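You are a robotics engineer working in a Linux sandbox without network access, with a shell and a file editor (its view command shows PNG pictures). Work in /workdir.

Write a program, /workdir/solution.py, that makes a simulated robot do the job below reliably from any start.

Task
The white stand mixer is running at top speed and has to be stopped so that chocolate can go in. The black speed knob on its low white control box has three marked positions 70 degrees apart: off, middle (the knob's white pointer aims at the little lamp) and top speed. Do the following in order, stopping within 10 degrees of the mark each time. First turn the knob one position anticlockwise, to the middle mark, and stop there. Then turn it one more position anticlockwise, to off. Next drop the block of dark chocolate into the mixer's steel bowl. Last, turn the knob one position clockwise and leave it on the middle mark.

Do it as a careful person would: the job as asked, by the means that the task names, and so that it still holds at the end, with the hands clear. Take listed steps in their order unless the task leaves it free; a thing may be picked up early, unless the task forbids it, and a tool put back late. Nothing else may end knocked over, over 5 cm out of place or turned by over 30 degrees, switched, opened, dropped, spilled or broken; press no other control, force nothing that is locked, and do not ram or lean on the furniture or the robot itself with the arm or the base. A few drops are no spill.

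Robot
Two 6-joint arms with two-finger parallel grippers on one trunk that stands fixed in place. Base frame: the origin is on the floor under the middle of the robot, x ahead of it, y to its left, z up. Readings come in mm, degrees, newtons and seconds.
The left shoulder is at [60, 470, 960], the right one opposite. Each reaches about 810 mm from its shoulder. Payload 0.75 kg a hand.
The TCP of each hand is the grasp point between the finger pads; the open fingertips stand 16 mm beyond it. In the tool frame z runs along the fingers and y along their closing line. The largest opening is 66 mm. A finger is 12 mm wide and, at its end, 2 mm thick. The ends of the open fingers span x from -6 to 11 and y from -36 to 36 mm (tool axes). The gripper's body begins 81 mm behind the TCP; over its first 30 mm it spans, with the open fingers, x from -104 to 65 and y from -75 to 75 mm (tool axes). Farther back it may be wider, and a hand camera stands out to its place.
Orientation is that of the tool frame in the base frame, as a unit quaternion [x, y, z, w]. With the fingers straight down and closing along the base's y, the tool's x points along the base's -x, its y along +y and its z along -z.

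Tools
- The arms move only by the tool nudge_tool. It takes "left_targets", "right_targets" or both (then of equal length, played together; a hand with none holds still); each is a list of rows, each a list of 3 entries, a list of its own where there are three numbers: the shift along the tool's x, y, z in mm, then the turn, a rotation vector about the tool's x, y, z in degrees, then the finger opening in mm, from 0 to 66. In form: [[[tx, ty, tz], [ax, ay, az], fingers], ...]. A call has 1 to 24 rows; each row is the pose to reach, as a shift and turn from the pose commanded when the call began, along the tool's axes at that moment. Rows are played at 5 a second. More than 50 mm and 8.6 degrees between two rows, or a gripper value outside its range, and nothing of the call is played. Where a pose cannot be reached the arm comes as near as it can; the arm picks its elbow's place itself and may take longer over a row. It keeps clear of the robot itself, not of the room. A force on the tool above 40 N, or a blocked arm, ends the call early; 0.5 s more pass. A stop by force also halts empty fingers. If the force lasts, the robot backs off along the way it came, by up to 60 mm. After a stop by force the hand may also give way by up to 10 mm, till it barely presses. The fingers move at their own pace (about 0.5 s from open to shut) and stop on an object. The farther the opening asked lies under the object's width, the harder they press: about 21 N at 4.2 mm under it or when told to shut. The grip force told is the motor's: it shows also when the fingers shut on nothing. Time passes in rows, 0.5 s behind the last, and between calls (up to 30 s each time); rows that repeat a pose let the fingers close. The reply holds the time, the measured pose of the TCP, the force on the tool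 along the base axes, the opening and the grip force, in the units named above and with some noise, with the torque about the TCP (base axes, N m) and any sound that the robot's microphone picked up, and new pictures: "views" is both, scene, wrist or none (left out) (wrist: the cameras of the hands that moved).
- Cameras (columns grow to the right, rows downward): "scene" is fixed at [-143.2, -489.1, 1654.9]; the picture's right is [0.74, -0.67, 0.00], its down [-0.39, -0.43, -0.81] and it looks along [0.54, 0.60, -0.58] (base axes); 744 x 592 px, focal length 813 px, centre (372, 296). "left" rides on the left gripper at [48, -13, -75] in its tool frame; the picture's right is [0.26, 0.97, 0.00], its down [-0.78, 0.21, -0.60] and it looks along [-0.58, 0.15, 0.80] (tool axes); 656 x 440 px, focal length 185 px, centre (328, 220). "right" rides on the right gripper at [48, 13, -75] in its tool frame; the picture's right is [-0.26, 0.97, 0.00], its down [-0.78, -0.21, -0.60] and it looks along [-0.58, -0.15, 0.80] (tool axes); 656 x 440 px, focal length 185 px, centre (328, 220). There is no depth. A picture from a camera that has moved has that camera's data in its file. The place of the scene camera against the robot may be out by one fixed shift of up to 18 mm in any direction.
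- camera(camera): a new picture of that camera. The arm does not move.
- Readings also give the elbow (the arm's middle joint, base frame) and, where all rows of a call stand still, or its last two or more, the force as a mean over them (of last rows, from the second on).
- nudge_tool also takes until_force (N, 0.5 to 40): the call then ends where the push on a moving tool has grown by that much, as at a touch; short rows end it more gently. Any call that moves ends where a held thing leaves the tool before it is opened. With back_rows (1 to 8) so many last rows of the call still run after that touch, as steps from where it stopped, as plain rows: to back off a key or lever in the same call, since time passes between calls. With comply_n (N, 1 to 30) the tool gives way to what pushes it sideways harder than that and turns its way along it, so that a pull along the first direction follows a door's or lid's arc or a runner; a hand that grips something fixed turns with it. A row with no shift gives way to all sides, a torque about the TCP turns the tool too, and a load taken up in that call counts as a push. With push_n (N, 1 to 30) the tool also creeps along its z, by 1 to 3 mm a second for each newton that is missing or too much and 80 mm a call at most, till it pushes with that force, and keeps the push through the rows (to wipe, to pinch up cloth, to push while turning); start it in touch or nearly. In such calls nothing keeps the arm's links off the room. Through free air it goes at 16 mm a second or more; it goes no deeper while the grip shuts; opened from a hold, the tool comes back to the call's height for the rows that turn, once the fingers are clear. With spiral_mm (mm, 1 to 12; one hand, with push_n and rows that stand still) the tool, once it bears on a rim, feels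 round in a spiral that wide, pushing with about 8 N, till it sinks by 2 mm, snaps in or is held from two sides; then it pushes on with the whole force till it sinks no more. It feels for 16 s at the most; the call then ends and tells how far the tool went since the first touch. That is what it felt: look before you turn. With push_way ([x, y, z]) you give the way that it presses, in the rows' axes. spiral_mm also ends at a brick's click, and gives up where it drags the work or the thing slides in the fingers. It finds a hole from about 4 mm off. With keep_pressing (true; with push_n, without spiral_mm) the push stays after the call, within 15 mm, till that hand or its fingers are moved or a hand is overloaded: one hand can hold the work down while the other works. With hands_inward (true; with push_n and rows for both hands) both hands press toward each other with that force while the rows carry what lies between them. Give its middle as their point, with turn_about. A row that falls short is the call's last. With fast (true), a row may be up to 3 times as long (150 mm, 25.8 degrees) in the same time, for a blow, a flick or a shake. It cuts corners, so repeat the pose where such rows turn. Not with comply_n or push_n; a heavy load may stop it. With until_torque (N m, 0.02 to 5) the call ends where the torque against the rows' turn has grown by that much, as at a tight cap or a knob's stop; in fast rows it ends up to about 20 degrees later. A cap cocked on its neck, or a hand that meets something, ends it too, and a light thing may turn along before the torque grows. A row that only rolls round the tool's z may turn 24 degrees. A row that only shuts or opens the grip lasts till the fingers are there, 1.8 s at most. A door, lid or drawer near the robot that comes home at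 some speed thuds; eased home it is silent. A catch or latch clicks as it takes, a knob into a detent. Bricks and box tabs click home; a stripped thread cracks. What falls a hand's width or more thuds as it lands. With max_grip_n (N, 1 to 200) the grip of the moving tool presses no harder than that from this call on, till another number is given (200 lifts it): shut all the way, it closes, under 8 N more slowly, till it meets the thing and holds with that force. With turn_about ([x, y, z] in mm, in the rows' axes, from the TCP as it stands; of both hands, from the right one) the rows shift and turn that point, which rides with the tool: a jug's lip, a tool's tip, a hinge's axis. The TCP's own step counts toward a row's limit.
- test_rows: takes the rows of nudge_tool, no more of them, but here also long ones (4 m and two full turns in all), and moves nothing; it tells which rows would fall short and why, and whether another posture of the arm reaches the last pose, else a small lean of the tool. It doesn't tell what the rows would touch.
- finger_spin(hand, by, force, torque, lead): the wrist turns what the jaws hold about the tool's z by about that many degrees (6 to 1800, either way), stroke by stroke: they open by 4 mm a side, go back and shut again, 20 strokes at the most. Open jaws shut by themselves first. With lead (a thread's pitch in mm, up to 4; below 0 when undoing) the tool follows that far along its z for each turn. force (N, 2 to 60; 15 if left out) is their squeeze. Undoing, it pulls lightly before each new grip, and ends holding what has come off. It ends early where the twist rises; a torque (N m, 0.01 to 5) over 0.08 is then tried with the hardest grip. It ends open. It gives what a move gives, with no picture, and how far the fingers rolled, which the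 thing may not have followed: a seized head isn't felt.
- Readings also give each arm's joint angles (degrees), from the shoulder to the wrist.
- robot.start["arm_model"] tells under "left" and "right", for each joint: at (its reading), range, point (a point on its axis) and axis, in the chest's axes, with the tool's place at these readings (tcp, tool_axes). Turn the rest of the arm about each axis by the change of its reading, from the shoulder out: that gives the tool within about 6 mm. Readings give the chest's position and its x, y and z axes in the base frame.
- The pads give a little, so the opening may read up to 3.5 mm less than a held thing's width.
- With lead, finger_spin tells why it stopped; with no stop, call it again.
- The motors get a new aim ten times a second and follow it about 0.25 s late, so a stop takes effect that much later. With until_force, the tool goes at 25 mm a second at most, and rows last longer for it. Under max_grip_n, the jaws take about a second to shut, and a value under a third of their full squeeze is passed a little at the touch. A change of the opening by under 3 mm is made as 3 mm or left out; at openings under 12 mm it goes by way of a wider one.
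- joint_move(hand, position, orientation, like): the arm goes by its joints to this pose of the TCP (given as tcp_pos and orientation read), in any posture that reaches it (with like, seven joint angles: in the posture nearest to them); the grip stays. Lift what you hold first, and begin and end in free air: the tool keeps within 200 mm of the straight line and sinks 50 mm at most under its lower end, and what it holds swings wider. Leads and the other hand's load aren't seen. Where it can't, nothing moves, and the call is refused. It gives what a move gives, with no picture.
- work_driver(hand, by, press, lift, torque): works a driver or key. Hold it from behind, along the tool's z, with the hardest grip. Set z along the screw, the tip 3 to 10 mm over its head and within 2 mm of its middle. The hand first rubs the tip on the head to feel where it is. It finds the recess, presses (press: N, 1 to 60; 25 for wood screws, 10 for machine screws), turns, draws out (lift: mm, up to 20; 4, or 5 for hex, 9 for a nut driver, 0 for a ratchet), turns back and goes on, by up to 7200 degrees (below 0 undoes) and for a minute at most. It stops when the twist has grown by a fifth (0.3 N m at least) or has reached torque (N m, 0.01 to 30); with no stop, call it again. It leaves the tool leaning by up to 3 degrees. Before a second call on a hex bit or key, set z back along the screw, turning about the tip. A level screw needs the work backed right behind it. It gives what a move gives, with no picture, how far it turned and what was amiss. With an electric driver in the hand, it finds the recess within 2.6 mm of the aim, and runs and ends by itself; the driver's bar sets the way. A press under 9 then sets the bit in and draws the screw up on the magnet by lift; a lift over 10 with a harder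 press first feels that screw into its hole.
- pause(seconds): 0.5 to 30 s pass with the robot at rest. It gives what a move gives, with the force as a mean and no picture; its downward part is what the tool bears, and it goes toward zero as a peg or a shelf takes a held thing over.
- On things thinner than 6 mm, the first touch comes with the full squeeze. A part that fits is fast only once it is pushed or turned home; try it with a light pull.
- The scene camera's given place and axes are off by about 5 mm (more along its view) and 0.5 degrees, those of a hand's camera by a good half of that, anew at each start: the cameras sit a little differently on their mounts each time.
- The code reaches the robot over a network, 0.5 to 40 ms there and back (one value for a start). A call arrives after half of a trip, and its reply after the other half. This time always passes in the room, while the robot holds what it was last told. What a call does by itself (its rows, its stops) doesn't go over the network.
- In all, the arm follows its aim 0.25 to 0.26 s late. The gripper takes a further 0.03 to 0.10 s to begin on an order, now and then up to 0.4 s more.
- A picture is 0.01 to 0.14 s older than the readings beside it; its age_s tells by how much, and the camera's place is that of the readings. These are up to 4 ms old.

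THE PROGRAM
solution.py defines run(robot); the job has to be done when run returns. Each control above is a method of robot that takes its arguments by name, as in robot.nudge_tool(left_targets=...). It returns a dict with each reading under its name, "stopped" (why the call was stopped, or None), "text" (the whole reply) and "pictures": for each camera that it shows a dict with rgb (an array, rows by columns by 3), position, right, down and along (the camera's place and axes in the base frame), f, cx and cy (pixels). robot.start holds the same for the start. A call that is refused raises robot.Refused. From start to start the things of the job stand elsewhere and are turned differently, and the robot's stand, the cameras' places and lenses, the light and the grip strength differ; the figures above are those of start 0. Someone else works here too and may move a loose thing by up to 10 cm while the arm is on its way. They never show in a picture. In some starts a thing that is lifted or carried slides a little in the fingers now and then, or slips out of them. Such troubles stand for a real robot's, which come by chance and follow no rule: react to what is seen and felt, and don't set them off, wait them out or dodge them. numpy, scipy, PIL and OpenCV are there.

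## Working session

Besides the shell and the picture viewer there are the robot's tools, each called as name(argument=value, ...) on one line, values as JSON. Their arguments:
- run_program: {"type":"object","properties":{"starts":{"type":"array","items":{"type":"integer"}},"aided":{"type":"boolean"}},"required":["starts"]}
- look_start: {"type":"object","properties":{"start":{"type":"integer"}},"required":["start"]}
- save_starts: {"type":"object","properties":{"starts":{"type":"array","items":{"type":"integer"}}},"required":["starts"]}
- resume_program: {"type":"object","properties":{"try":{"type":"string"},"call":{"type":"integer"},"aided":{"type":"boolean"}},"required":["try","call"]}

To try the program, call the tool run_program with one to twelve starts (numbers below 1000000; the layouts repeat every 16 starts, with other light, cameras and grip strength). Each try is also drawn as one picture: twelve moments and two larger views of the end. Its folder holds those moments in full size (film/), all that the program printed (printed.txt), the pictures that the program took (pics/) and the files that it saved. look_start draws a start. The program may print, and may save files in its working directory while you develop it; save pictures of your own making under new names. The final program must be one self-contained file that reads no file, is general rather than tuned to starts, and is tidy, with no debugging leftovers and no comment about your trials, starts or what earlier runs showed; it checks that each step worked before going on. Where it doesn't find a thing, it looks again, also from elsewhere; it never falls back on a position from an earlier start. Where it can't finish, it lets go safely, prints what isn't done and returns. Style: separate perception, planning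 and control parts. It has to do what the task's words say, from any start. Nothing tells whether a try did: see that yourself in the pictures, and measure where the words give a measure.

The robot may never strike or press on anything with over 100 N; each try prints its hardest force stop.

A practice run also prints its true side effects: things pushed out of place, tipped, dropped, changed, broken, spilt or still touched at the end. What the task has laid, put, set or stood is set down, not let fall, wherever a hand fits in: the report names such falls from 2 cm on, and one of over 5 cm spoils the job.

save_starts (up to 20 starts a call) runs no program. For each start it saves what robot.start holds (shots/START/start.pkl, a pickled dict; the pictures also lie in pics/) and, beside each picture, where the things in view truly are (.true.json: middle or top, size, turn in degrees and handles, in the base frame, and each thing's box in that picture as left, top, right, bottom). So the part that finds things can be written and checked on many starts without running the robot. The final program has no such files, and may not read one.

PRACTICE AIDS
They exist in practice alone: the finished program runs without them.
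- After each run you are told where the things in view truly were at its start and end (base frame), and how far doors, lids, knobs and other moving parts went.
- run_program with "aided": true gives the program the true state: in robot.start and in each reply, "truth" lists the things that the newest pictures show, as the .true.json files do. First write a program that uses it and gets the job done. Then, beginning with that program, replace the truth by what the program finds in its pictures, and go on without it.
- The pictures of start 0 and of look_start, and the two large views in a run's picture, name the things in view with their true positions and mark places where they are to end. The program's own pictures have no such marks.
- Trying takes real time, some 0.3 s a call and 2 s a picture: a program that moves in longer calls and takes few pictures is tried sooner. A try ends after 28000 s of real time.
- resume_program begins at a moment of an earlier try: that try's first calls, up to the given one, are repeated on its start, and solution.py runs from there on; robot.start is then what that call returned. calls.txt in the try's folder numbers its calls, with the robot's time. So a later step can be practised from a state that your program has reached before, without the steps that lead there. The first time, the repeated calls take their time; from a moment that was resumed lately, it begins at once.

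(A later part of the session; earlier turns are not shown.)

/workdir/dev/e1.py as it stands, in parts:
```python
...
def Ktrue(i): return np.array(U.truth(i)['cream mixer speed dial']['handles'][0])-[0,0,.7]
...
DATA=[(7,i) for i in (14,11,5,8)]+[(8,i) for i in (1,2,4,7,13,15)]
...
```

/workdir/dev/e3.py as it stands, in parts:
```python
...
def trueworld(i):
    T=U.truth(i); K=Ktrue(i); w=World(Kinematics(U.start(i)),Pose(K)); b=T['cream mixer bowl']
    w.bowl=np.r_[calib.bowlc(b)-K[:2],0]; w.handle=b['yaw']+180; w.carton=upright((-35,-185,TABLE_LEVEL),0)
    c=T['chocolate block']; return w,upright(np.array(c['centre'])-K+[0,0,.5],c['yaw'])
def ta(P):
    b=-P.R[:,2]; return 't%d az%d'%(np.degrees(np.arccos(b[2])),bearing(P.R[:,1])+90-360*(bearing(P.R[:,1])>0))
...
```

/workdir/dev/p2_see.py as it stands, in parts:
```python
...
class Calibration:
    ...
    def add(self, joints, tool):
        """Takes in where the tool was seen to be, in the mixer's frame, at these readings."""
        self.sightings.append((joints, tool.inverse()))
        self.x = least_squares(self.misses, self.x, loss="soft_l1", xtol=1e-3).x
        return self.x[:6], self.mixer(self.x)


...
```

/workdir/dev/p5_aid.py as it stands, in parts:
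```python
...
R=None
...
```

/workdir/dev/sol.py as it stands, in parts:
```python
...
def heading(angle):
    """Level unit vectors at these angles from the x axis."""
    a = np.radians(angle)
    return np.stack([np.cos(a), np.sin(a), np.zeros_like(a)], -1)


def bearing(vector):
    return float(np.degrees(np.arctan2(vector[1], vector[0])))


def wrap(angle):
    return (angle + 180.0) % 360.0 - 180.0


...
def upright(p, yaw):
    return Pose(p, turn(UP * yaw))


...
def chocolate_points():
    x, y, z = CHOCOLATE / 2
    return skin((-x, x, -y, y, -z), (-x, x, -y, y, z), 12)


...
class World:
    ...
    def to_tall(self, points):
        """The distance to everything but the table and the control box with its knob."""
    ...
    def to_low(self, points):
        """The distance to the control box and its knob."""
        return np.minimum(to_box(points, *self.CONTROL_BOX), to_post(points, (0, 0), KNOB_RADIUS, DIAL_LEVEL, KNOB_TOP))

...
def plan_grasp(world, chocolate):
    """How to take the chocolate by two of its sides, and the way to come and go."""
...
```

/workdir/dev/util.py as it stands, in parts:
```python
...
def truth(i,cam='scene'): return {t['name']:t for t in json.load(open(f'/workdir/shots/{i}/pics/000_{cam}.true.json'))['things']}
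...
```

```bash
cd /workdir/dev; cat p2_see.py
```

```text
# ======================================================================================
# Perception
# ======================================================================================

# A convex body whose outline is looked for.  Its sign is 1 if it is darker than what lies
# around it, -1 if it is lighter and 0 if it may be either; count is the number of probes.
Shape = namedtuple("Shape", "points sign count weight")


def mixer_shapes(plate=PLATES[0]):
    """The parts that the mixer is known by, with one of its two name plates."""
    knob = [ring(KNOB_RADIUS - KNOB_EDGE * (1 - np.cos(a)), side * (KNOB_TOP - KNOB_EDGE * (1 - np.sin(a))))
            for a in np.radians([0, 30, 60, 90]) for side in (-1, 1)]
    return {
        "knob": Shape(np.vstack(knob), 1, 50, 1.0),
        "stem": Shape(np.vstack([ring(STEM_RADIUS, DIAL_LEVEL), ring(STEM_RADIUS, -KNOB_TOP)]), 1, 20, 1.0),
        "dial": Shape(ring(DIAL_RADIUS, DIAL_LEVEL, count=90), 0, 50, 0.5),
        "lamp": Shape(ring(LAMP_RADIUS, LAMP[2], LAMP[0]), 0, 16, 1.0),
        "plate": Shape(plate + PLATE_HALF * corners((-1, 1), (0,), (-1, 1)), 1, 40, 1.0),
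    }


def sample(image, uv):
    """The image's values at these pixels, 0 outside it."""
    uv = np.asarray(uv, np.float32)
    flat = uv.reshape(-1, uv.shape[-2], 2)
    values = cv2.remap(image, flat[..., 0], flat[..., 1], cv2.INTER_LINEAR)
    return values.reshape(uv.shape[:-1] + image.shape[2:])


def blur(image, sigma):
    return cv2.GaussianBlur(image, (0, 0), sigma)


class View:
    """A picture with its camera; free marks the pixels that the hand does not cover."""

    def __init__(self, picture):
        self.rgb = blur(np.asarray(picture["rgb"], np.float32), 0.6)
        self.grey = self.rgb.mean(2)
        self.free = np.ones_like(self.grey)
        axes = np.column_stack([picture[name] for name in ("right", "down", "along")])
        self.pose = Pose(picture["position"], Rotation.from_matrix(axes).as_matrix())
        self.focal = picture["f"]
        self.centre = np.array([picture["cx"], picture["cy"]]) - 0.5

    def depth(self, points):
        return self.pose.local(points)[..., 2]

    def project(self, points):
        seen = self.pose.local(points)
        return self.centre + self.focal * seen[..., :2] / np.maximum(seen[..., 2:], 1.0)

    def rays(self, uv):
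        """The directions of these pixels, scaled to unit depth."""
        flat = (np.asarray(uv, float) - self.centre) / self.focal
        return np.concatenate([flat, np.ones_like(flat[..., :1])], -1) @ self.pose.R.T

    def on_level(self, uv, z):
        rays = self.rays(uv)
        return self.pose.p + rays * (z - self.pose.p[2]) / rays[..., 2:]

    def paint(self, mask, points, value):
        """Fills the outline of a convex body in a mask."""
        hull = cv2.convexHull(self.project(points).round().astype(np.int32))
        return cv2.fillConvexPoly(mask, hull, value)

    def cover_hand(self, tool, opening):
        """Marks the fingers and the gripper's body as not free."""
        half = opening / 2
        base = corners((-22, 36), (half - 1, half + 30), (-34, -60))
        blade = np.vstack([corners((-3.5, 8.5), (half - 0.7, half + 3), (17,)),
                           corners((-22, 24), (half + 1.5, half + 25), (-42,))])
        slide = corners((-22, 30), (half - 6, half + 40), (-58, -70))
        for part, side in itertools.product((base, blade, slide), (-1, 1)):
            self.paint(self.free, tool(part * (1, side, 1)), 0)
        self.free[int(0.9 * len(self.free)):] = 0


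# ---- fitting outlines ----------------------------------------------------------------

def outline(view, pose, shape):
    """Points of a shape on its outline, in its own frame, and the outline's normals."""
    points = shape.points
    if view.depth(pose(points)).min() < 10:
        return np.zeros((0, 3)), np.zeros((0, 2))
    uv = view.project(pose(points))
    first = cv2.convexHull(uv.astype(np.float32), returnPoints=False).ravel()
    second = np.roll(first, -1)
    sides = uv[second] - uv[first]
    lengths = np.linalg.norm(sides, axis=1) + 1e-9
    ends = np.cumsum(lengths)
    at = (np.arange(shape.count) + 0.5) / shape.count * ends[-1]
    k = np.searchsorted(ends, at)
    share = ((ends[k] - at) / lengths[k])[:, None]
    normals = np.column_stack([sides[k, 1], -sides[k, 0]]) / lengths[k, None]
    return points[first[k]] * share + points[second[k]] * (1 - share), normals


def find_edges(view, image, uv, normals, sign, reach):
    """For each probe: how far out its edge lies, whether there is one, whether it is in view."""
    steps = np.arange(-reach - 1, reach + 1.01, 0.5)
    lines = uv[:, None] + steps[:, None] * normals[:, None]
    profile, free = sample(image, lines), sample(view.free, lines) > 0.99
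    slope = profile[:, 2:] - profile[:, :-2]
    slope = (slope * sign if sign else np.abs(slope)) * (free[:, 2:] & free[:, :-2])
    low, mid, high, steps = slope[:, :-2], slope[:, 1:-1], slope[:, 2:], steps[2:-2]
    peaks = mid * ((mid >= low) & (mid > high) & (low > 0) & (high > 0))
    best = np.arange(len(uv)), np.argmax(peaks * np.exp(-0.5 * (steps / reach) ** 2), 1)
    between = (high - low)[best] / np.maximum((2 * mid - low - high)[best], 1e-6)
    found = peaks[best] > (6.0 if sign else 2.5)
    return steps[best[1]] + 0.25 * np.clip(between, -1, 1), found, free[:, free.shape[1] // 2]


Fit = namedtuple("Fit", "x pose support")


def fit_outlines(views, shapes, place, spread, reaches, start=None, image=lambda view: view.grey):
    """Moves a thing, placed at place(x), until its outlines lie on the pictures' edges.

    x is expected within spread of zero.  Edges are looked for within each of the reaches
    (pixels) in turn.  The support tells, for each shape, what share of it lies on an edge.
    """
    spread = np.asarray(spread, float)
    x = np.zeros(len(spread)) if start is None else np.array(start, float)
    images = [image(view) for view in views]
    for reach in reaches:
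        probes = []
        for (view, values), (name, shape) in itertools.product(zip(views, images), shapes.items()):
            points, normals = outline(view, place(x), shape)
            if len(points):
                uv = view.project(place(x)(points))
                offset, found, _ = find_edges(view, values, uv, normals, shape.sign, reach)
                edges = uv + offset[:, None] * normals
                probes.append((name, view, points[found], normals[found], edges[found]))
        if not probes:
            return Fit(x, place(x), dict.fromkeys(shapes, 0.0))

        def misses(trial):
            pose = place(trial)
            return np.concatenate([((view.project(pose(points)) - edges) * normals).sum(1)
                                   for _, view, points, normals, edges in probes])

        names = np.concatenate([[probe[0]] * len(probe[2]) for probe in probes])
        trust = np.array([shapes[name].weight for name in names]) ** 2
        for _ in range(3):
            miss = misses(x)
            slopes = np.column_stack([(misses(x + step) - miss) / 0.01 for step in np.eye(len(x)) * 0.01])
            weighted = slopes.T * trust / (1 + (4 * miss / reach) ** 2)
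            x = x - np.linalg.solve(weighted @ slopes + np.diag(spread ** -2), weighted @ miss + x / spread ** 2)
    close = np.abs(misses(x)) < 0.9
    support = {name: close[names == name].sum() / (shape.count * len(views)) for name, shape in shapes.items()}
    return Fit(x, place(x), support)


def best_start(views, shapes, place, trials, limit=25.0):
    """The trial x at which the shapes' outlines meet the most edges."""
    scores = np.zeros(len(trials))
    poses = [place(x) for x in trials]
    for view in views:
        smooth = blur(view.grey, 1.0)
        gradient = np.dstack(np.gradient(smooth)[::-1]) * view.free[..., None]
        for shape in shapes:
            points, normals = outline(view, place(np.zeros(trials.shape[1])), shape)
            if len(points):
                uv = view.project(np.array([pose(points) for pose in poses]))
                slope = (sample(gradient, uv) * normals).sum(-1)
                scores += np.clip(slope * shape.sign if shape.sign else np.abs(slope), -limit, limit).sum(1)
    return trials[np.argmax(scores)]


def grid(radius, step, first, second):
    """Trials on a square grid that two directions in the space of x span."""
    steps = np.arange(-radius, radius + step / 2, step)
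    return np.array([a * np.asarray(first) + b * np.asarray(second) for a in steps for b in steps])


# ---- the hand's camera ---------------------------------------------------------------

def find_mount(picture, tool, opening):
    """The true place of the hand's camera in the tool frame, from where the fingertips show."""
    view = View(picture)
    view.pose = tool.inverse() @ view.pose
    half = opening / 2
    tip = np.vstack([corners((-2.4, 7.5), (half, half + 1.7), (16,)),
                     corners((-12.1, 13.8), (half + 2.5, half + 14), (-14,))])
    shapes = {side: Shape(tip * (1, side, 1), 1, 70, 1.0) for side in (-1, 1)}
    start = best_start([view], shapes.values(), Pose, grid(10, 1, *view.pose.R.T[:2]))
    fit = fit_outlines([view], shapes, Pose, [4, 4, 4], (8, 5, 3, 2, 2), start)
    return view.pose.shifted(-fit.x) if min(fit.support.values()) > 0.35 else None


# ---- the mixer -----------------------------------------------------------------------

def knob_candidates(view, count=30):
    """Where round dark spots in light surroundings would lie, were they as large as the knob."""
    light = np.log(cv2.morphologyEx(view.grey, cv2.MORPH_OPEN, np.ones((3, 3))) + 15)
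    sigmas = 2.4 * 1.25 ** np.arange(9)
    stack = np.array([blur(light, 1.6 * s) - blur(light, s) for s in sigmas]) * view.free
    level, row, column = np.nonzero((stack == ndimage.maximum_filter(stack, (3, 7, 7))) & (stack > 0.06))
    if not len(level):
        return []
    middles, radii = np.column_stack([column, row]).astype(float), 1.9 * sigmas[level]
    circle = ring(1, 0, count=16)[:, :2] * radii[:, None, None]
    contrast = (np.percentile(sample(light, middles[:, None] + 1.6 * circle), 25, axis=1)
                - np.median(sample(light, middles[:, None] + 0.5 * circle), axis=1))
    places = view.pose.p + view.rays(middles) * (view.focal * KNOB_RADIUS / radii)[:, None]
    near = np.linalg.norm(places - WORK_MIDDLE, axis=1) < WORK_RADIUS
    return [places[k] for k in np.argsort(-contrast) if near[k] and contrast[k] > 0.2][:count]


def stands_on_dial(view, knob):
    """Whether a knob at this place is dark and has an evenly light dial around it."""
    around = view.project(knob + ring(31, DIAL_LEVEL, count=24))
    hidden = np.linalg.norm(around - view.project(knob), axis=1) < 1.3 * view.focal * KNOB_RADIUS / view.depth(knob)
    dial = sample(view.grey * view.free, around[~hidden]) if (~hidden).sum() > 8 else np.zeros(1)
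    dim, bright = np.percentile(dial, (25, 85))
    return bright < 1.4 * dim and np.median(sample(view.grey, view.project(knob + ring(10, 0)))) < 0.6 * dim


def mixer_guesses(view, spot, plate):
    """Places and yaws, for a knob on the sight line through spot, that explain plate and lamp."""
    rim = np.array([(x, 0, z) for x in (-0.8, -0.4, 0, 0.4, 0.8) for z in (-1, 1)] + [(-1, 0, 0), (1, 0, 0)])
    border, outward = plate + rim * PLATE_HALF, rim * (np.abs(rim) == 1)
    probes = np.vstack([border + 6 * outward, border - 5 * outward, ring(16, LAMP[2], LAMP[0], 6), LAMP])
    sight = spot - view.pose.p
    yaws = np.arange(0.0, 360.0, 3.0)
    yaws = yaws[np.sign(plate[1] - WHISK[1]) * heading(yaws + 90) @ sight < 0]
    knobs = view.pose.p + np.geomspace(0.65, 1.55, 75)[:, None] * sight
    uv = view.project(knobs[:, None, None] + np.array([upright((0, 0, 0), yaw)(probes) for yaw in yaws]))
    values, free = sample(np.log(view.grey + 15), uv), sample(view.free, uv) > 0.99
    darker = (np.clip(values[..., :12] - values[..., 12:24], -0.6, 0.6) * free[..., :12] * free[..., 12:24]).mean(-1)
    lighter = (values[..., 30] - np.median(values[..., 24:30], -1)) * free[..., 24:].all(-1)
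    lighter = np.clip(lighter - values[..., 24:30].std(-1), -0.15, 0.15)
    best = {np.unravel_index(np.argmax(score), score.shape) for score in (darker + lighter, lighter + 0.05 * darker)}
    return [(knobs[i], yaws[j]) for i, j in best]


def find_mixer(view, tilt):
    """The mixer's pose, from a dark knob on a dial with the lamp or a name plate in its place.

    The camera may lean by about tilt from where it is read, and so may the pose that is found.
    """
    best, best_score = None, 2.9
    for spot, plate in itertools.product(knob_candidates(view), PLATES):
        for knob, yaw in mixer_guesses(view, spot, plate):
            if not stands_on_dial(view, knob):
                continue

            def place(x):
                return Pose(knob + x[:3], turn((x[4], x[5], 0)) @ turn(UP * (yaw + x[3])))

            fit = fit_outlines([view], mixer_shapes(plate), place, [20, 20, 20, 8, tilt, tilt], (4, 3, 3, 2, 2))
            support, score = fit.support, sum(fit.support.values())
            if min(support["knob"], max(support["lamp"], support["plate"])) > 0.65 and score > best_score:
                best, best_score = fit.pose, score
    return best


def across(direction):
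    """Two unit vectors square to a direction and to each other."""
    side = np.cross(direction, UP)
    rise = np.cross(direction, side)
    return side / np.linalg.norm(side), rise / np.linalg.norm(rise)


def locate_hand(view, tool, shift, tilt):
    """The tool's true pose, from how the mixer shows in its camera; None if it does not show.

    The view and tool are in the mixer's frame as believed so far, off by about shift and tilt.
    """
    def place(x):
        return tool @ Pose(tool.p + x[:3], tool.R @ turn(x[3:])).inverse()

    def x_of(mixer):
        true = mixer.inverse() @ tool
        return np.r_[true.p - tool.p, turn_of(tool.R.T @ true.R)]

    shapes, spread = mixer_shapes(), [shift] * 3 + [tilt] * 3
    step = 1.5 * np.linalg.norm(view.pose.p) / view.focal
    trials = grid(3 * shift + 10 * tilt + 4 * step, step, *across(view.pose.p))
    knob = best_start([view], [shapes["knob"], shapes["stem"]], Pose, trials)
    trials = grid(3 * tilt + 2, 0.4, *across(PLATES[0]))
    swivel = best_start([view], [shapes["plate"], shapes["lamp"]], lambda x: Pose(knob, turn(x)), trials)
    bold = {name: shape for name, shape in shapes.items() if name != "dial"}
    fits = []
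    for start, reach in ((Pose(knob), 6), (Pose(knob, turn(swivel)), 3)):
        x = fit_outlines([view], bold, place, spread, (reach, 3), x_of(start)).x
        fits.append(fit_outlines([view], shapes, place, spread, (4, 3, 2, 2), x))
    fit = max(fits, key=lambda fit: sum(fit.support.values()) - 0.01 * np.sum((fit.x / spread) ** 2))
    return fit.pose.inverse() @ tool if fit.support["knob"] > 0.5 else None


class Calibration:
    """The offsets of the joints' readings, and the mixer's pose, that agree with all sightings."""

    SPREAD = np.array([1.5, 1, 1, 3, 2, 4, 20, 20, 20, 5])  # six offsets, the mixer's place, its yaw

    def __init__(self, kinematics, guess):
        self.kinematics = kinematics
        self.guess = guess
        self.sightings = []
        self.x = np.zeros(len(self.SPREAD))

    def mixer(self, x):
        return upright(self.guess.p + x[6:9], bearing(self.guess.R[:, 0]) + x[9])

    def misses(self, x):
        mixer, misses = self.mixer(x).inverse(), [x / self.SPREAD]
        for joints, seen in self.sightings:
            expected = (mixer @ self.kinematics.pose(joints + x[:6])).inverse()
            misses += [(expected.p - seen.p) / (0.8 + 0.005 * np.linalg.norm(seen.p)), turn_of(expected.R @ seen.R.T)]
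        return np.concatenate(misses)

    def add(self, joints, tool):
        """Takes in where the tool was seen to be, in the mixer's frame, at these readings."""
        self.sightings.append((joints, tool.inverse()))
        self.x = least_squares(self.misses, self.x, loss="soft_l1", xtol=1e-3).x
        return self.x[:6], self.mixer(self.x)


def pointer_angle(view):
    """The white pointer's angle from the lamp, or None if it does not show."""
    angles = np.arange(-180.0, 180.0)
    spokes = heading(angles)[:, None] * np.linspace(6, 12.5, 14)[:, None] + UP * POINTER_LEVEL
    light = sample(view.grey, view.project(spokes)).mean(1)
    best, dark = np.argmax(light), np.median(light)
    if light[best] < dark + 25:
        return None
    away = wrap(angles - angles[best])
    weights = np.maximum(light - (dark + light[best]) / 2, 0) * (np.abs(away) < 35)
    return float(angles[best] + weights @ away / weights.sum())


# ---- the bowl ------------------------------------------------------------------------

def find_bowl(views):
    """A point on the bowl's axis, from its dark mouth around the whisk; None if it does not show."""
    shapes = {"mouth": Shape(ring(RIM_RADIUS, RIM_LEVEL, count=90), 1, 80, 1.0)}

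    def place(x):
        return Pose(WHISK + x)

    start = best_start(views, shapes.values(), place, grid(66, 3, (1, 0, 0), (0, 1, 0)), limit=12.0)
    fit = fit_outlines(views, shapes, place, [30, 30, 0.3], (3, 2, 2), start)
    return fit.pose.p * (1, 1, 0) if fit.support["mouth"] > 0.4 else None


def handle_scores(view, bowl, bearings):
    """For each bearing, how much of a tube shows along the handle's line, and how much could."""
    bends = np.array([(106, 0, 80), (133, 0, 80), (143, 0, 70), (143, 0, 22), (133, 0, 12), (106, 0, 12)])
    line = np.vstack([np.linspace(a, b, int(np.linalg.norm(b - a) / 4), endpoint=False) for a, b in zip(bends, bends[1:])])
    points = np.array([upright(bowl, angle)(line) for angle in bearings])
    sight = points + (view.pose.p - points) * np.linspace(0, 0.6, 16)[:, None, None, None]
    behind = ((np.linalg.norm((sight - bowl)[..., :2], axis=-1) < RIM_RADIUS + 2) & (sight[..., 2] < RIM_LEVEL + 2)).any(0)
    uv = view.project(points)
    along = np.gradient(uv, axis=1)
    along /= np.linalg.norm(along, axis=-1, keepdims=True)
    normal = along[..., ::-1] * (1, -1)
    radius = (view.focal * HANDLE_RADIUS / view.depth(points))[..., None]
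    gradient = np.dstack(np.gradient(np.log(view.grey + 15))[::-1])
    sides = []
    for side in (-1, 1):
        slopes = np.array([sample(gradient, uv + side * share * radius * normal) for share in (0.5, 0.8, 1.1)])
        strength = np.abs((slopes * normal).sum(-1)) - 1.5 * np.abs((slopes * along).sum(-1))
        sides.append(np.clip(strength.max(0) / 0.05, 0, 1))
    shows = ~behind & (sample(view.free, uv) > 0.99)
    return (np.sqrt(sides[0] * sides[1]) * shows).mean(1), shows.mean(1)


def find_handle(views, bowl):
    """The bearing of the bowl's handle, or None if it is on the far side."""
    bearings = np.arange(-230.0, -25.0)
    seen, shown = np.sum([handle_scores(view, bowl, bearings) for view in views], 0)
    scores = seen / np.maximum(shown, 1.2)
    return float(bearings[np.argmax(scores)]) if scores.max() > 0.52 else None


# ---- the carton and the chocolate ----------------------------------------------------

def tint(view, first, second):
    """By how much one colour channel outweighs another, less the camera's colour cast."""
    share = blur((view.rgb[..., first] - view.rgb[..., second]) / (view.rgb.sum(2) + 30), 0.8)
    return share - np.median(share[view.grey > 80])


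def blobs(mask, least):
    """The middles and sizes of the patches in a mask, the largest first."""
    _, _, stats, middles = cv2.connectedComponentsWithStats(cv2.morphologyEx(mask.astype(np.uint8), cv2.MORPH_OPEN, np.ones((3, 3))))
    patches = zip(middles[1:], stats[1:, cv2.CC_STAT_AREA])
    return sorted((patch for patch in patches if patch[1] >= least), key=lambda patch: -patch[1])


def find_carton(view):
    """The pose of the carton's foot, from its yellow cap and red top; None if it does not show."""
    half = CARTON_SIDE / 2
    shapes = {"top": Shape(corners((-half, half), (-half, half), (CARTON_SHOULDER,)), -1, 60, 1.0)}
    warmth = 255 * tint(view, 0, 2)
    for middle, _ in blobs((tint(view, 1, 2) > 0.18) & (view.free > 0), 40)[:3]:
        foot = view.on_level(middle, TABLE_LEVEL + CARTON_HEIGHT - 4) - UP * (CARTON_HEIGHT - 4)
        fits = [fit_outlines([view], shapes, lambda x: upright(foot + (x[0], x[1], 0), yaw + x[2]), [3, 3, 15],
                             (6, 4, 3), image=lambda _: warmth) for yaw in range(0, 90, 15)]
        best = max(fits, key=lambda fit: fit.support["top"])
        if best.support["top"] > 0.3 and np.linalg.norm(foot) < 450:
            return Pose(foot, best.pose.R)
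    return None


def chocolate_shapes():
    """The slab with its raised squares."""
    x, y, z = CHOCOLATE / 2
    slab, squares = corners((-x, x), (-y, y), (-z, z - 6)), corners((3 - x, x - 3), (3 - y, y - 3), (z,))
    return {"block": Shape(np.vstack([slab, squares]) * (0.99, 0.99, 1), 1, 80, 1.0)}


def fit_resting(view, middle, level, lie, tilt):
    """The chocolate that shows at these pixels, resting on a level about the way that lie turns it."""
    shapes = chocolate_shapes()

    def height(axes):
        return level - (shapes["block"].points @ axes[2]).min()

    spot = view.on_level(middle, height(lie))
    fits = []
    for yaw in range(0, 180, 20):
        def place(x):
            axes = turn((x[3], x[4], 0)) @ turn(UP * (yaw + x[2])) @ lie
            return Pose((spot[0] + x[0], spot[1] + x[1], height(axes)), axes)

        fits.append(fit_outlines([view], shapes, place, [10, 10, 20, tilt, tilt], (8, 5, 3, 2)))
    return max(fits, key=lambda fit: fit.support["block"])


def find_chocolate(view):
    """The chocolate's pose, lying flat or else on an edge or aslant; None if it does not show."""
    redness = tint(view, 0, 1)
    surroundings = cv2.morphologyEx(view.grey, cv2.MORPH_CLOSE, np.ones((81, 81)))
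    brown = (redness > 0.045) & (redness < 0.22) & (view.grey < 0.6 * surroundings) & (view.free > 0)
    patches = []
    for middle, size in blobs(cv2.morphologyEx(brown.astype(np.uint8), cv2.MORPH_CLOSE, np.ones((3, 3))), 80):
        spot = view.on_level(middle, TABLE_LEVEL)
        face = CHOCOLATE[0] * CHOCOLATE[1] * (view.focal / view.depth(spot)) ** 2
        if view.depth(spot) > 0 and np.linalg.norm(spot) < 400 and 0.15 * face < size < 4 * face:
            patches.append(middle)
    flat, edges = [np.eye(3)], [turn((90, 0, 0)), turn((0, 90, 0))]
    aslant = [turn(way) for way in ((35, 0, 0), (-35, 0, 0), (0, 35, 0), (0, -35, 0))]
    best, best_support = None, 0.55
    for levels, lies, tilt, handicap in (((TABLE_LEVEL,), flat, 0.5, 0.0), ((BASE_LEVEL, BOX_LEVEL), flat, 0.5, 0.05),
                                         ((TABLE_LEVEL,), edges, 0.5, 0.05), ((TABLE_LEVEL,), flat + aslant, 20.0, 0.12)):
        for middle, level, lie in itertools.product(patches[:3], levels, lies):
            fit = fit_resting(view, middle, level, lie, tilt)
            inside = view.paint(np.zeros(brown.shape, np.uint8), fit.pose(chocolate_shapes()["block"].points), 1) > 0
            if fit.support["block"] - handicap > best_support and brown[inside].sum() > 0.5 * inside.sum():
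                best, best_support = fit.pose, fit.support["block"] - handicap
        if best_support > 0.8:
            break
    return best


def follow_chocolate(view, chocolate):
    """The chocolate's exact pose, if it still lies about where it did."""
    def place(x):
        return Pose(chocolate.p + x[:3], turn(x[3:]) @ chocolate.R)

    shapes = chocolate_shapes()
    start = best_start([view], shapes.values(), place, grid(9, 1, *np.eye(6)[:2]))
    fit = fit_outlines([view], shapes, place, [5, 5, 2, 0.4, 0.4, 5], (6, 4, 3, 2), start)
    return fit.pose if fit.support["block"] > 0.55 and np.linalg.norm(fit.x[:3]) < 11 else None


def find_load(view, tool, held):
    """The pose of the chocolate in the fingers, where it may have slid or turned."""
    def place(x):
        return tool @ Pose(held.p + x[:3], turn(x[3:]) @ held.R)

    shapes, starts = chocolate_shapes(), [np.zeros(6)]
    for pitch in (-30, -15, 0, 15, 30):
        turned = np.eye(6)[4] * pitch
        slides = grid(16, 2, *np.eye(6)[[0, 2]])
        starts.append(turned + best_start([view], shapes.values(), lambda x: place(turned + x), slides))
    fits = [fit_outlines([view], shapes, place, [8, 2, 8, 6, 15, 6], (10, 6, 4, 3, 2), start) for start in starts]
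    fit = max(fits, key=lambda fit: fit.support["block"] - 0.005 * np.linalg.norm(fit.x))
    return tool.inverse() @ fit.pose if fit.support["block"] > 0.5 else None
```

```bash
cd /workdir/dev; cat util.py e1.py e3.py; ls ../runs/009_start19 ../runs/009_start19/film ../runs/009_start19/pics
```

```text
import json,pickle,numpy as np,cv2
from PIL import Image
def start(i): return pickle.load(open(f'/workdir/shots/{i}/start.pkl','rb'))
def truth(i,cam='scene'): return {t['name']:t for t in json.load(open(f'/workdir/shots/{i}/pics/000_{cam}.true.json'))['things']}
def proj(c,P):
    P=np.asarray(P,float); d=P-np.array(c['position'])
    z=d@np.array(c['along'])
    return np.stack([c['cx']+c['f']*(d@np.array(c['right']))/z,c['cy']+c['f']*(d@np.array(c['down']))/z],-1)
def ray(c,uv):
    uv=np.asarray(uv,float)
    d=np.array(c['along'])+((uv[...,0:1]-c['cx'])*np.array(c['right'])+(uv[...,1:2]-c['cy'])*np.array(c['down']))/c['f']
    return d/np.linalg.norm(d,axis=-1,keepdims=True)
def onz(c,uv,z):
    d=ray(c,uv); p=np.array(c['position'])
    return p+d*((z-p[2])/d[...,2:3])
def crop(rgb,cx,cy,w,h,s,interp=cv2.INTER_CUBIC):
    M=np.array([[s,0,-(cx-w/2)*s],[0,s,-(cy-h/2)*s]],float)
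    return cv2.warpAffine(rgb,M,(int(w*s),int(h*s)),flags=interp)
def tile(ims,n):
    h=max(i.shape[0] for i in ims); w=max(i.shape[1] for i in ims)
    R=(len(ims)+n-1)//n
    o=np.zeros((R*h,n*w,3),np.uint8)
    for k,i in enumerate(ims):
        if i.ndim==2: i=np.dstack([i]*3)
        o[(k//n)*h:(k//n)*h+i.shape[0],(k%n)*w:(k%n)*w+i.shape[1]]=i
    return o
def save(a,p): Image.fromarray(a).save(p)
RUNS=[1,2,4,5,7,8,10,11,12,13,14,15]
def log(run,i): return pickle.load(open(f'/workdir/runs/{run:03d}_start{i}/log.pkl','rb'))
def wrist(i,run=4):
    return [(o['pictures']['right'],o) for n,k,o in log(run,i)[1:] if 'right' in o.get('pictures',{})]
from sol import *
import util as U, time, pickle
np.set_printoptions(suppress=True,linewidth=200,precision=1)
def tool(o,h='right'): return Pose(o[h+'_tcp_pos'],Rotation.from_quat(o[h+'_orientation']).as_matrix())
def Ktrue(i): return np.array(U.truth(i)['cream mixer speed dial']['handles'][0])-[0,0,.7]
def show(M,i): return 'None' if M is None else str(np.r_[M.p-Ktrue(i),bearing(M.R[:,0])].round().astype(int))
def frames(run,i):
    """(call, tag, view in the believed mixer frame, tool, truth dict, picture) for each wrist picture"""
    out=[]; n_=0; T={}; L=U.log(run,i); kin=Kinematics(L[0][2])
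    for n,k,o,s in L:
        if n not in('note','start'): n_+=1
        T={**T,**{t['name']:t for t in o.get('truth') or []}}
        if n=='camera' and s['mixer']:
            M=Pose(*s['mixer']); c=o['pictures'][k['camera']]; v=View(c)
            if k['camera']=='right':
                rd=v.pose@Pose(*s['gm']).inverse(); t=M.inverse()@(Pose(rd.p+s['shift'],rd.R@s['bend']) if 'bend' in s else kin.pose(kin.joints(rd)+s['off']).shifted(s['shift'])); v.pose=t@Pose(*s['mount']); v.cover_hand(t,s['width'])
                out.append(dict(n=n_,tag=s['tag'],v=v,tool=t,T=T,rd=rd,kin=kin,pic=c,mount=Pose(*s['mount']),w=s['width'],M=M))
            else: out.append(dict(n=n_,tag='scene',v=v,T=T,pic=c,M=M))
    return out
def relocate(f,d=(5,2)):
    t=locate_hand(f['v'],f['tool'],*d)
    if t is not None: f['tool']=t; f['v'].pose=t@f['mount']
    return t is not None
def redo(run,i):
    """frames with the poses that the present calibration would give"""
    F=[f for f in frames(run,i) if f['tag']!='scene']; cal=None
    for f in F:
        q=f['kin'].joints(f['rd'])
        if cal is None:
            f['v'].pose=f['rd']@f['mount']; near=find_mixer(f['v'],3.0)
            if near is None: f['ok']=False; continue
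            cal=Calibration(f['kin'],upright(near.p,bearing(near.R[:,0]))); t=near.inverse()@f['rd']
        else:
            f['tool']=M.inverse()@f['kin'].pose(q+off); f['v'].pose=f['tool']@f['mount']; f['pred']=f['tool']
            t=locate_hand(f['v'],f['tool'],*((5,2) if len(cal.sightings)<3 else (2.5,1)))
        f['ok']=t is not None
        if t is not None: off,M=cal.add(q,t); f['tool']=t; f['v'].pose=t@f['mount']
    return F
def cached(run,i):
    import os
    p=f'cache/{run}_{i}.pkl'
    if not os.path.exists(p): pickle.dump([(f['ok'],f['tool'].__dict__) for f in redo(run,i)],open(p,'wb'))
    F=[f for f in frames(run,i) if f['tag']!='scene']
    for f,(ok,t) in zip(F,pickle.load(open(p,'rb'))): f['ok']=ok; f['tool']=Pose(**t); f['v'].pose=f['tool']@f['mount']
    return F
DATA=[(7,i) for i in (14,11,5,8)]+[(8,i) for i in (1,2,4,7,13,15)]
if __name__=='__main__':
    mounts=pickle.load(open('mounts.pkl','rb')) if 0 else None
    for i in range(20):
        t=time.time(); s='%2d scene %s'%(i,show(find_mixer(View(U.start(i)['pictures']['scene']),.5),i))
        if i in U.RUNS:
            L=U.log(4,i); s+=' home '+show(find_mixer(View(L[1][2]['pictures']['scene']),.5),i)
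            W=U.wrist(i); c,o=W[1]; T=tool(o); m=find_mount(c,T,66); m0=find_mount(W[0][0],tool(W[0][1]),66)
            v=View(c)
            v.pose=T@m; v.cover_hand(T,66); s+=' wrist '+show(find_mixer(v,3),i)
            for j in(3,4):
                c,o=W[j]; T=tool(o); v=View(c); v.pose=T@m; v.cover_hand(T,66); s+=' v%d '%j+show(find_mixer(v,3),i)
        print(s,'%.1fs'%(time.time()-t))
from e1 import *
import calib
def trueworld(i):
    T=U.truth(i); K=Ktrue(i); w=World(Kinematics(U.start(i)),Pose(K)); b=T['cream mixer bowl']
    w.bowl=np.r_[calib.bowlc(b)-K[:2],0]; w.handle=b['yaw']+180; w.carton=upright((-35,-185,TABLE_LEVEL),0)
    c=T['chocolate block']; return w,upright(np.array(c['centre'])-K+[0,0,.5],c['yaw'])
def ta(P):
    b=-P.R[:,2]; return 't%d az%d'%(np.degrees(np.arccos(b[2])),bearing(P.R[:,1])+90-360*(bearing(P.R[:,1])>0))
if __name__=='__main__':
  for i in range(16):
    w,c=trueworld(i); t=time.time(); s=plan_stroke(w,70); t1=time.time(); g=plan_grasp(w,c); t2=time.time()
    d=g and plan_drop(w,g.pose.inverse()@c); t3=time.time()
    print(i,'bowl',w.bowl[:2].round().astype(int),'h%d'%wrap(w.handle),'| S',s and np.r_[s.first,s.last[:2],s.gap].round().astype(int).tolist(),'| G',g and '%s lean %d tw %d w%d gap %d'%(ta(g.pose),np.degrees(g.pose.R[2,1]),(bearing(g.pose.R[:,1])-bearing(c.R[:,1])+45)%90-45,g.width,g.gap),'| D',d and '%s %s dz%d gap %d q5 %d'%(ta(d.over),d.release.p.round().astype(int),d.over.p[2]-d.release.p[2],d.gap,w.kinematics.joints(w.mixer@d.over)[4]),'%.1f %.1f %.1f'%(t1-t,t2-t1,t3-t2))
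../runs/009_start19:
calls.txt
film
film.png
log.pkl
pics
printed.txt
solution.py

../runs/009_start19/film:
00_0s.png
01_3s.png
02_18s.png
03_25s.png
04_41s.png
05_46s.png
06_57s.png
07_63s.png
08_76s.png
09_85s.png
10_99s.png
11_99s.png

../runs/009_start19/pics:
000_left.json
000_left.png
000_right.json
000_right.png
000_scene.json
000_scene.png
002_right.json
002_right.png
003_scene.json
003_scene.png
005_right.json
005_right.png
008_right.json
008_right.png
010_right.json
010_right.png
013_right.json
013_right.png
015_right.json
015_right.png
019_right.json
019_right.png
021_right.json
021_right.png
029_right.json
029_right.png
032_right.json
032_right.png
035_right.json
035_right.png
038_right.json
038_right.png
049_right.json
049_right.png
052_right.json
052_right.png
054_right.json
054_right.png
057_right.json
057_right.png
060_right.json
060_right.png
063_right.json
063_right.png
068_right.json
068_right.png
070_right.json
070_right.png
073_right.json
073_right.png
```

View /workdir/runs/009_start19/film.png

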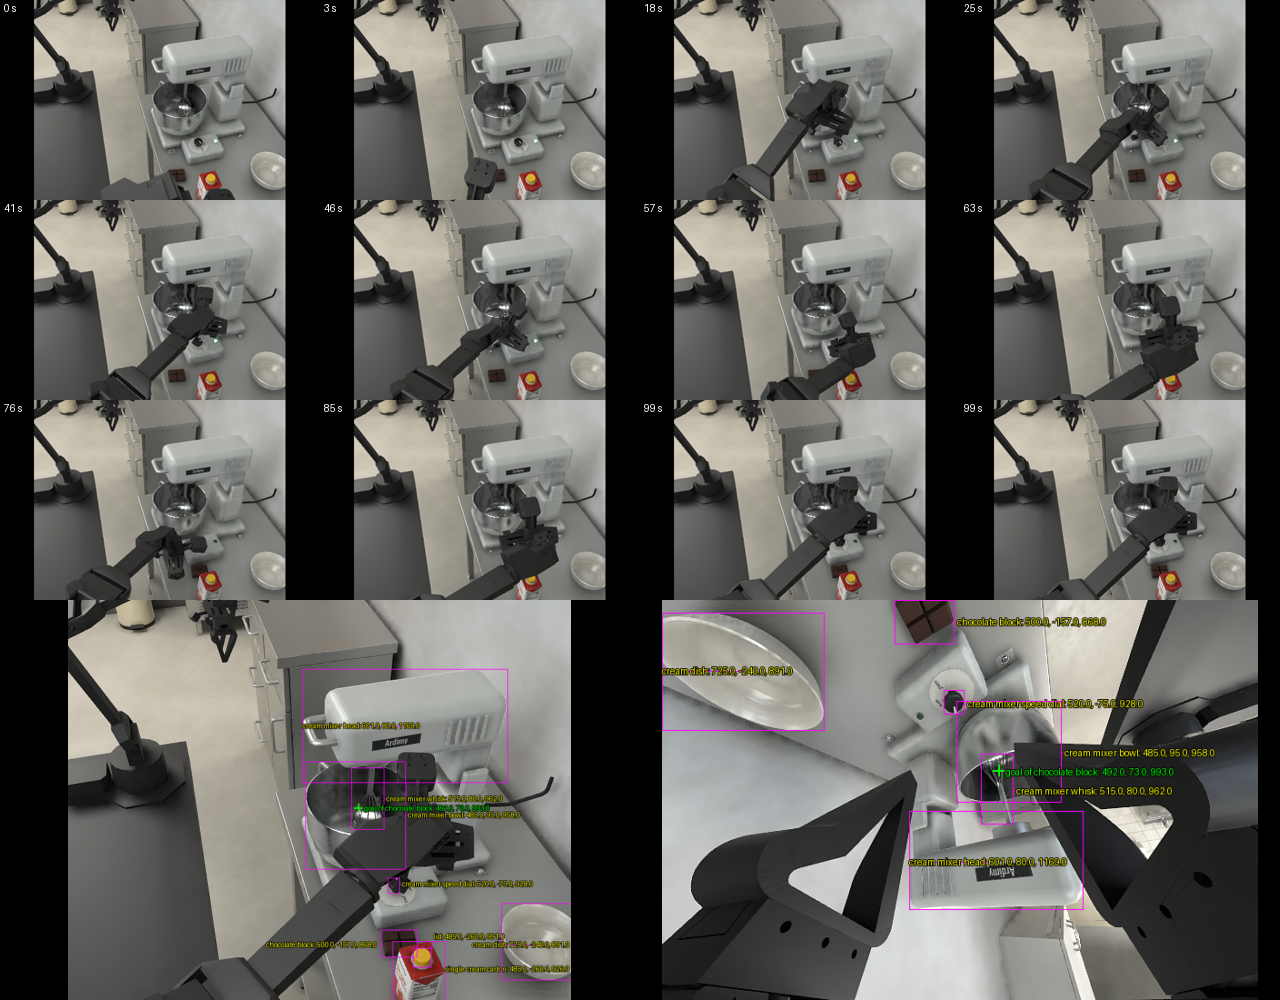

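View /workdir/runs/009_start19/pics/073_right.png

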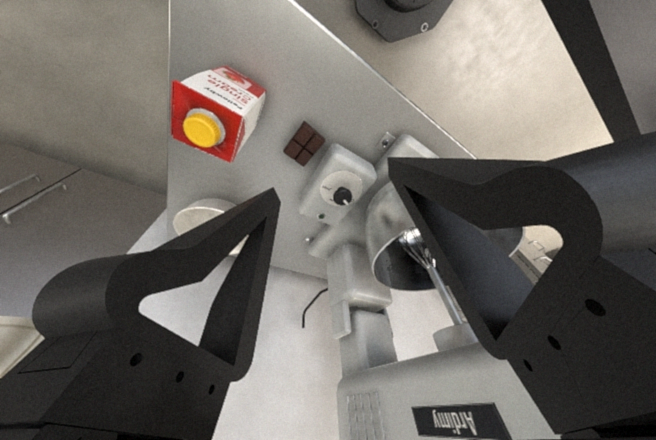

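```bash
cd /workdir/dev; cat > e21.py <<'E'
from e3 import *
for i in range(16):
    w,c=trueworld(i); T=U.truth(i); K=Ktrue(i)
    print(i,'K',K.round().astype(int),'choc',c.p[:2].round().astype(int),'yaw %d'%bearing(c.R[:,0]),'bowl',w.bowl[:2].round().astype(int),'h%d'%wrap(w.handle),'dish',(np.array(T['cream dish']['centre'])-K).round().astype(int) if 'cream dish' in T else None, 'carton',(np.array(T['single cream carton']['centre'])-K).round().astype(int) if 'single cream carton' in T else None)
print(T['cream dish'])
for run,i in DATA:
    last=None
    for n,k,o,s in U.log(run,i):
        for t in o.get('truth') or []:
            if t['name']=='chocolate block':
                p=np.r_[np.array(t['centre'])-Ktrue(i),t['yaw']].round().astype(int)
                if p[2]<-55 and (last is None or np.abs(p-last).max()>3): print(run,i,p,s and s['tag']); last=p
E
python3 e21.py
```

```text
0 K [520 -75 931] choc [-111  -53] yaw -89 bowl [-22 146] h74 dish None carton [ -35 -185   -5]
1 K [ 470 -125  931] choc [-76 -81] yaw 25 bowl [-12 140] h69 dish None carton [ -35 -185   -5]
2 K [ 470 -125  931] choc [-112  -72] yaw -84 bowl [ -3 170] h-50 dish None carton [ -35 -185   -5]
3 K [520 -75 931] choc [-105  -77] yaw 170 bowl [-28 148] h107 dish None carton [ -35 -185   -5]
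4 K [520 -25 931] choc [-75 -70] yaw -66 bowl [  0 182] h-58 dish None carton [ -35 -185   -5]
5 K [520 -25 931] choc [ -52 -106] yaw 17 bowl [  6 151] h-151 dish None carton [ -35 -185   -5]
6 K [ 520 -125  931] choc [-132 -105] yaw -63 bowl [ 22 146] h143 dish None carton [ -35 -185   -5]
7 K [520 -25 931] choc [ -65 -104] yaw -132 bowl [-12 146] h117 dish None carton [ -35 -185   -5]
8 K [520 -75 931] choc [-124  -32] yaw -59 bowl [-31 160] h-101 dish None carton [ -35 -185   -5]
9 K [ 470 -125  931] choc [ -82 -107] yaw -154 bowl [  6 147] h77 dish None carton [ -35 -185   -5]
10 K [470 -25 931] choc [-125  -58] yaw -69 bowl [  6 134] h166 dish None carton [ -35 -185   -5]
11 K [470 -25 931] choc [-116  -26] yaw 40 bowl [ 16 182] h-93 dish None carton [ -35 -185   -5]
12 K [ 570 -125  931] choc [-107  -53] yaw 95 bowl [  9 164] h-125 dish None carton [ -35 -185   -5]
13 K [470 -75 931] choc [-85 -16] yaw -58 bowl [ 22 152] h-148 dish None carton [ -35 -185   -5]
14 K [520 -75 931] choc [-114 -128] yaw -9 bowl [  9 198] h-91 dish None carton [ -35 -185   -5]
15 K [470 -75 931] choc [-104  -21] yaw -62 bowl [ -5 129] h133 dish None carton [ -35 -185   -5]Traceback (most recent call last):
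  File "/workdir/dev/e21.py", line 5, in <module>
    print(T['cream dish'])
          ~^^^^^^^^^^^^^^
KeyError: 'cream dish'
```

```bash
cd /workdir/dev; sed -i "s/^print(T\['cream dish'\])//; s/^for i in range(16):/for i in range(0):/" e21.py; python3 e21.py; python3 - <<'E'
from e3 import *
seen=set()
for run,i in DATA:
    for n,k,o,s in U.log(run,i):
        for t in o.get('truth') or []:
            if 'dish' in t['name'] and i not in seen: seen.add(i); print(i,np.array(t['centre'])-Ktrue(i),t.get('size'))
E
grep -il "moved\|someone" ../runs/*/printed.txt | head
```

```text
7 14 [-114 -128  -63   -9] None
7 14 [-113 -121  -62   -6] pick
7 11 [-116  -26  -63   40] None
7 5 [ -52 -106  -63   17] None
7 5 [ -45 -104  -63   -5] pick
7 5 [-45 -99 -62  -3] pick
7 5 [ -65 -103  -63   -2] pick
7 5 [ -63 -105  -62   -8] pick
7 8 [-124  -32  -63  -60] None
7 8 [-127  -29  -62  -69] pick
8 1 [-76 -81 -63  25] None
8 2 [-112  -72  -63  -84] None
8 4 [-75 -70 -63 -66] None
8 4 [-71 -69 -62 -76] pick
8 7 [ -65 -104  -63 -132] None
8 7 [ -98  -63  -63 -130] pick
8 13 [-85 -16 -63 -58] None
8 13 [-84 -12 -62 -61] pick
8 15 [-104  -21  -63  -62] None
14 [ 205.  -165.   -40.3] [140.0, 136.0, 61.0]
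11 [ 205.  -165.   -40.3] [140.0, 136.0, 61.0]
5 [ 205.  -165.   -40.3] [140.0, 136.0, 61.0]
8 [ 205.  -165.   -40.3] [140.0, 136.0, 61.0]
1 [ 205.  -165.   -40.3] [140.0, 136.0, 61.0]
2 [ 205.  -165.   -40.3] [140.0, 136.0, 61.0]
4 [ 205.  -165.   -40.3] [140.0, 136.0, 61.0]
7 [ 205.  -165.   -40.3] [140.0, 136.0, 61.0]
13 [ 205.  -165.   -40.3] [140.0, 136.0, 61.0]
15 [ 205.  -165.   -40.3] [140.0, 136.0, 61.0]
../runs/008_start7/printed.txt
```

```bash
cd /workdir/dev; cat > e22.py <<'E'
from e3 import *
import sys, multiprocessing as mp
def cases(n,seed=0,least=6):
    rng=np.random.default_rng(seed); out=[]
    W=[trueworld(i) for i in range(16)]
    while len(out)<n:
        i=len(out)%16; w,c=W[i]
        p=c.p+heading(rng.uniform(0,360))*rng.uniform(45,100)
        c2=upright(p,bearing(c.R[:,0])+rng.normal(0,5)); P=c2(chocolate_points())
        g=min(w.to_tall(P).min(),w.to_low(P).min())
        if g>=least and p[0]>-135 and p[1]>-240: out.append((i,c2,g))
    return out
def one(case):
    i,c,g=case; w,_=trueworld(i); t=time.time(); G=plan_grasp(w,c); t=time.time()-t
    return G,t
if __name__=='__main__':
    C=cases(int(sys.argv[1]))
    with mp.Pool(2) as p: R=p.map(one,C)
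    gaps=np.array([G.gap if G else -1 for G,t in R]); print('none',(gaps<0).sum(),'<5',((gaps>0)&(gaps<5)).sum(),'<8',((gaps>=5)&(gaps<8)).sum(),'of',len(C),'time',np.percentile([t for G,t in R],[50,90,100]))
    for (i,c,g),(G,t) in zip(C,R):
        if not G or G.gap<5: print(i,c.p[:2].round().astype(int),'yaw %d'%bearing(c.R[:,0]),'free %d'%g,G and '%s w%d gap %.1f'%(ta(G.pose),G.width,G.gap))
E
OMP_NUM_THREADS=1 timeout 570 python3 e22.py 96
```

```text
none 2 <5 8 <8 1 of 96 time [0.2 6.4 9.3]
1 [ -47 -118] yaw 18 free 9 t27 az-141 w44 gap 4.5
3 [-23 -87] yaw 171 free 17 t50 az-168 w44 gap 2.3
14 [ -22 -119] yaw -11 free 11 t35 az-191 w44 gap 2.1
3 [-29 -86] yaw 169 free 15 t42 az-170 w44 gap 2.5
5 [  -4 -117] yaw 14 free 10 None
0 [-79   6] yaw -89 free 8 None
2 [-89  -3] yaw -81 free 14 t16 az-261 w44 gap 3.8
5 [ 24 -97] yaw 21 free 20 t11 az-158 w44 gap 2.1
3 [-29 -96] yaw 171 free 26 t34 az-188 w44 gap 2.1
7 [ 19 -96] yaw -135 free 14 t11 az-135 w44 gap 4.3
```

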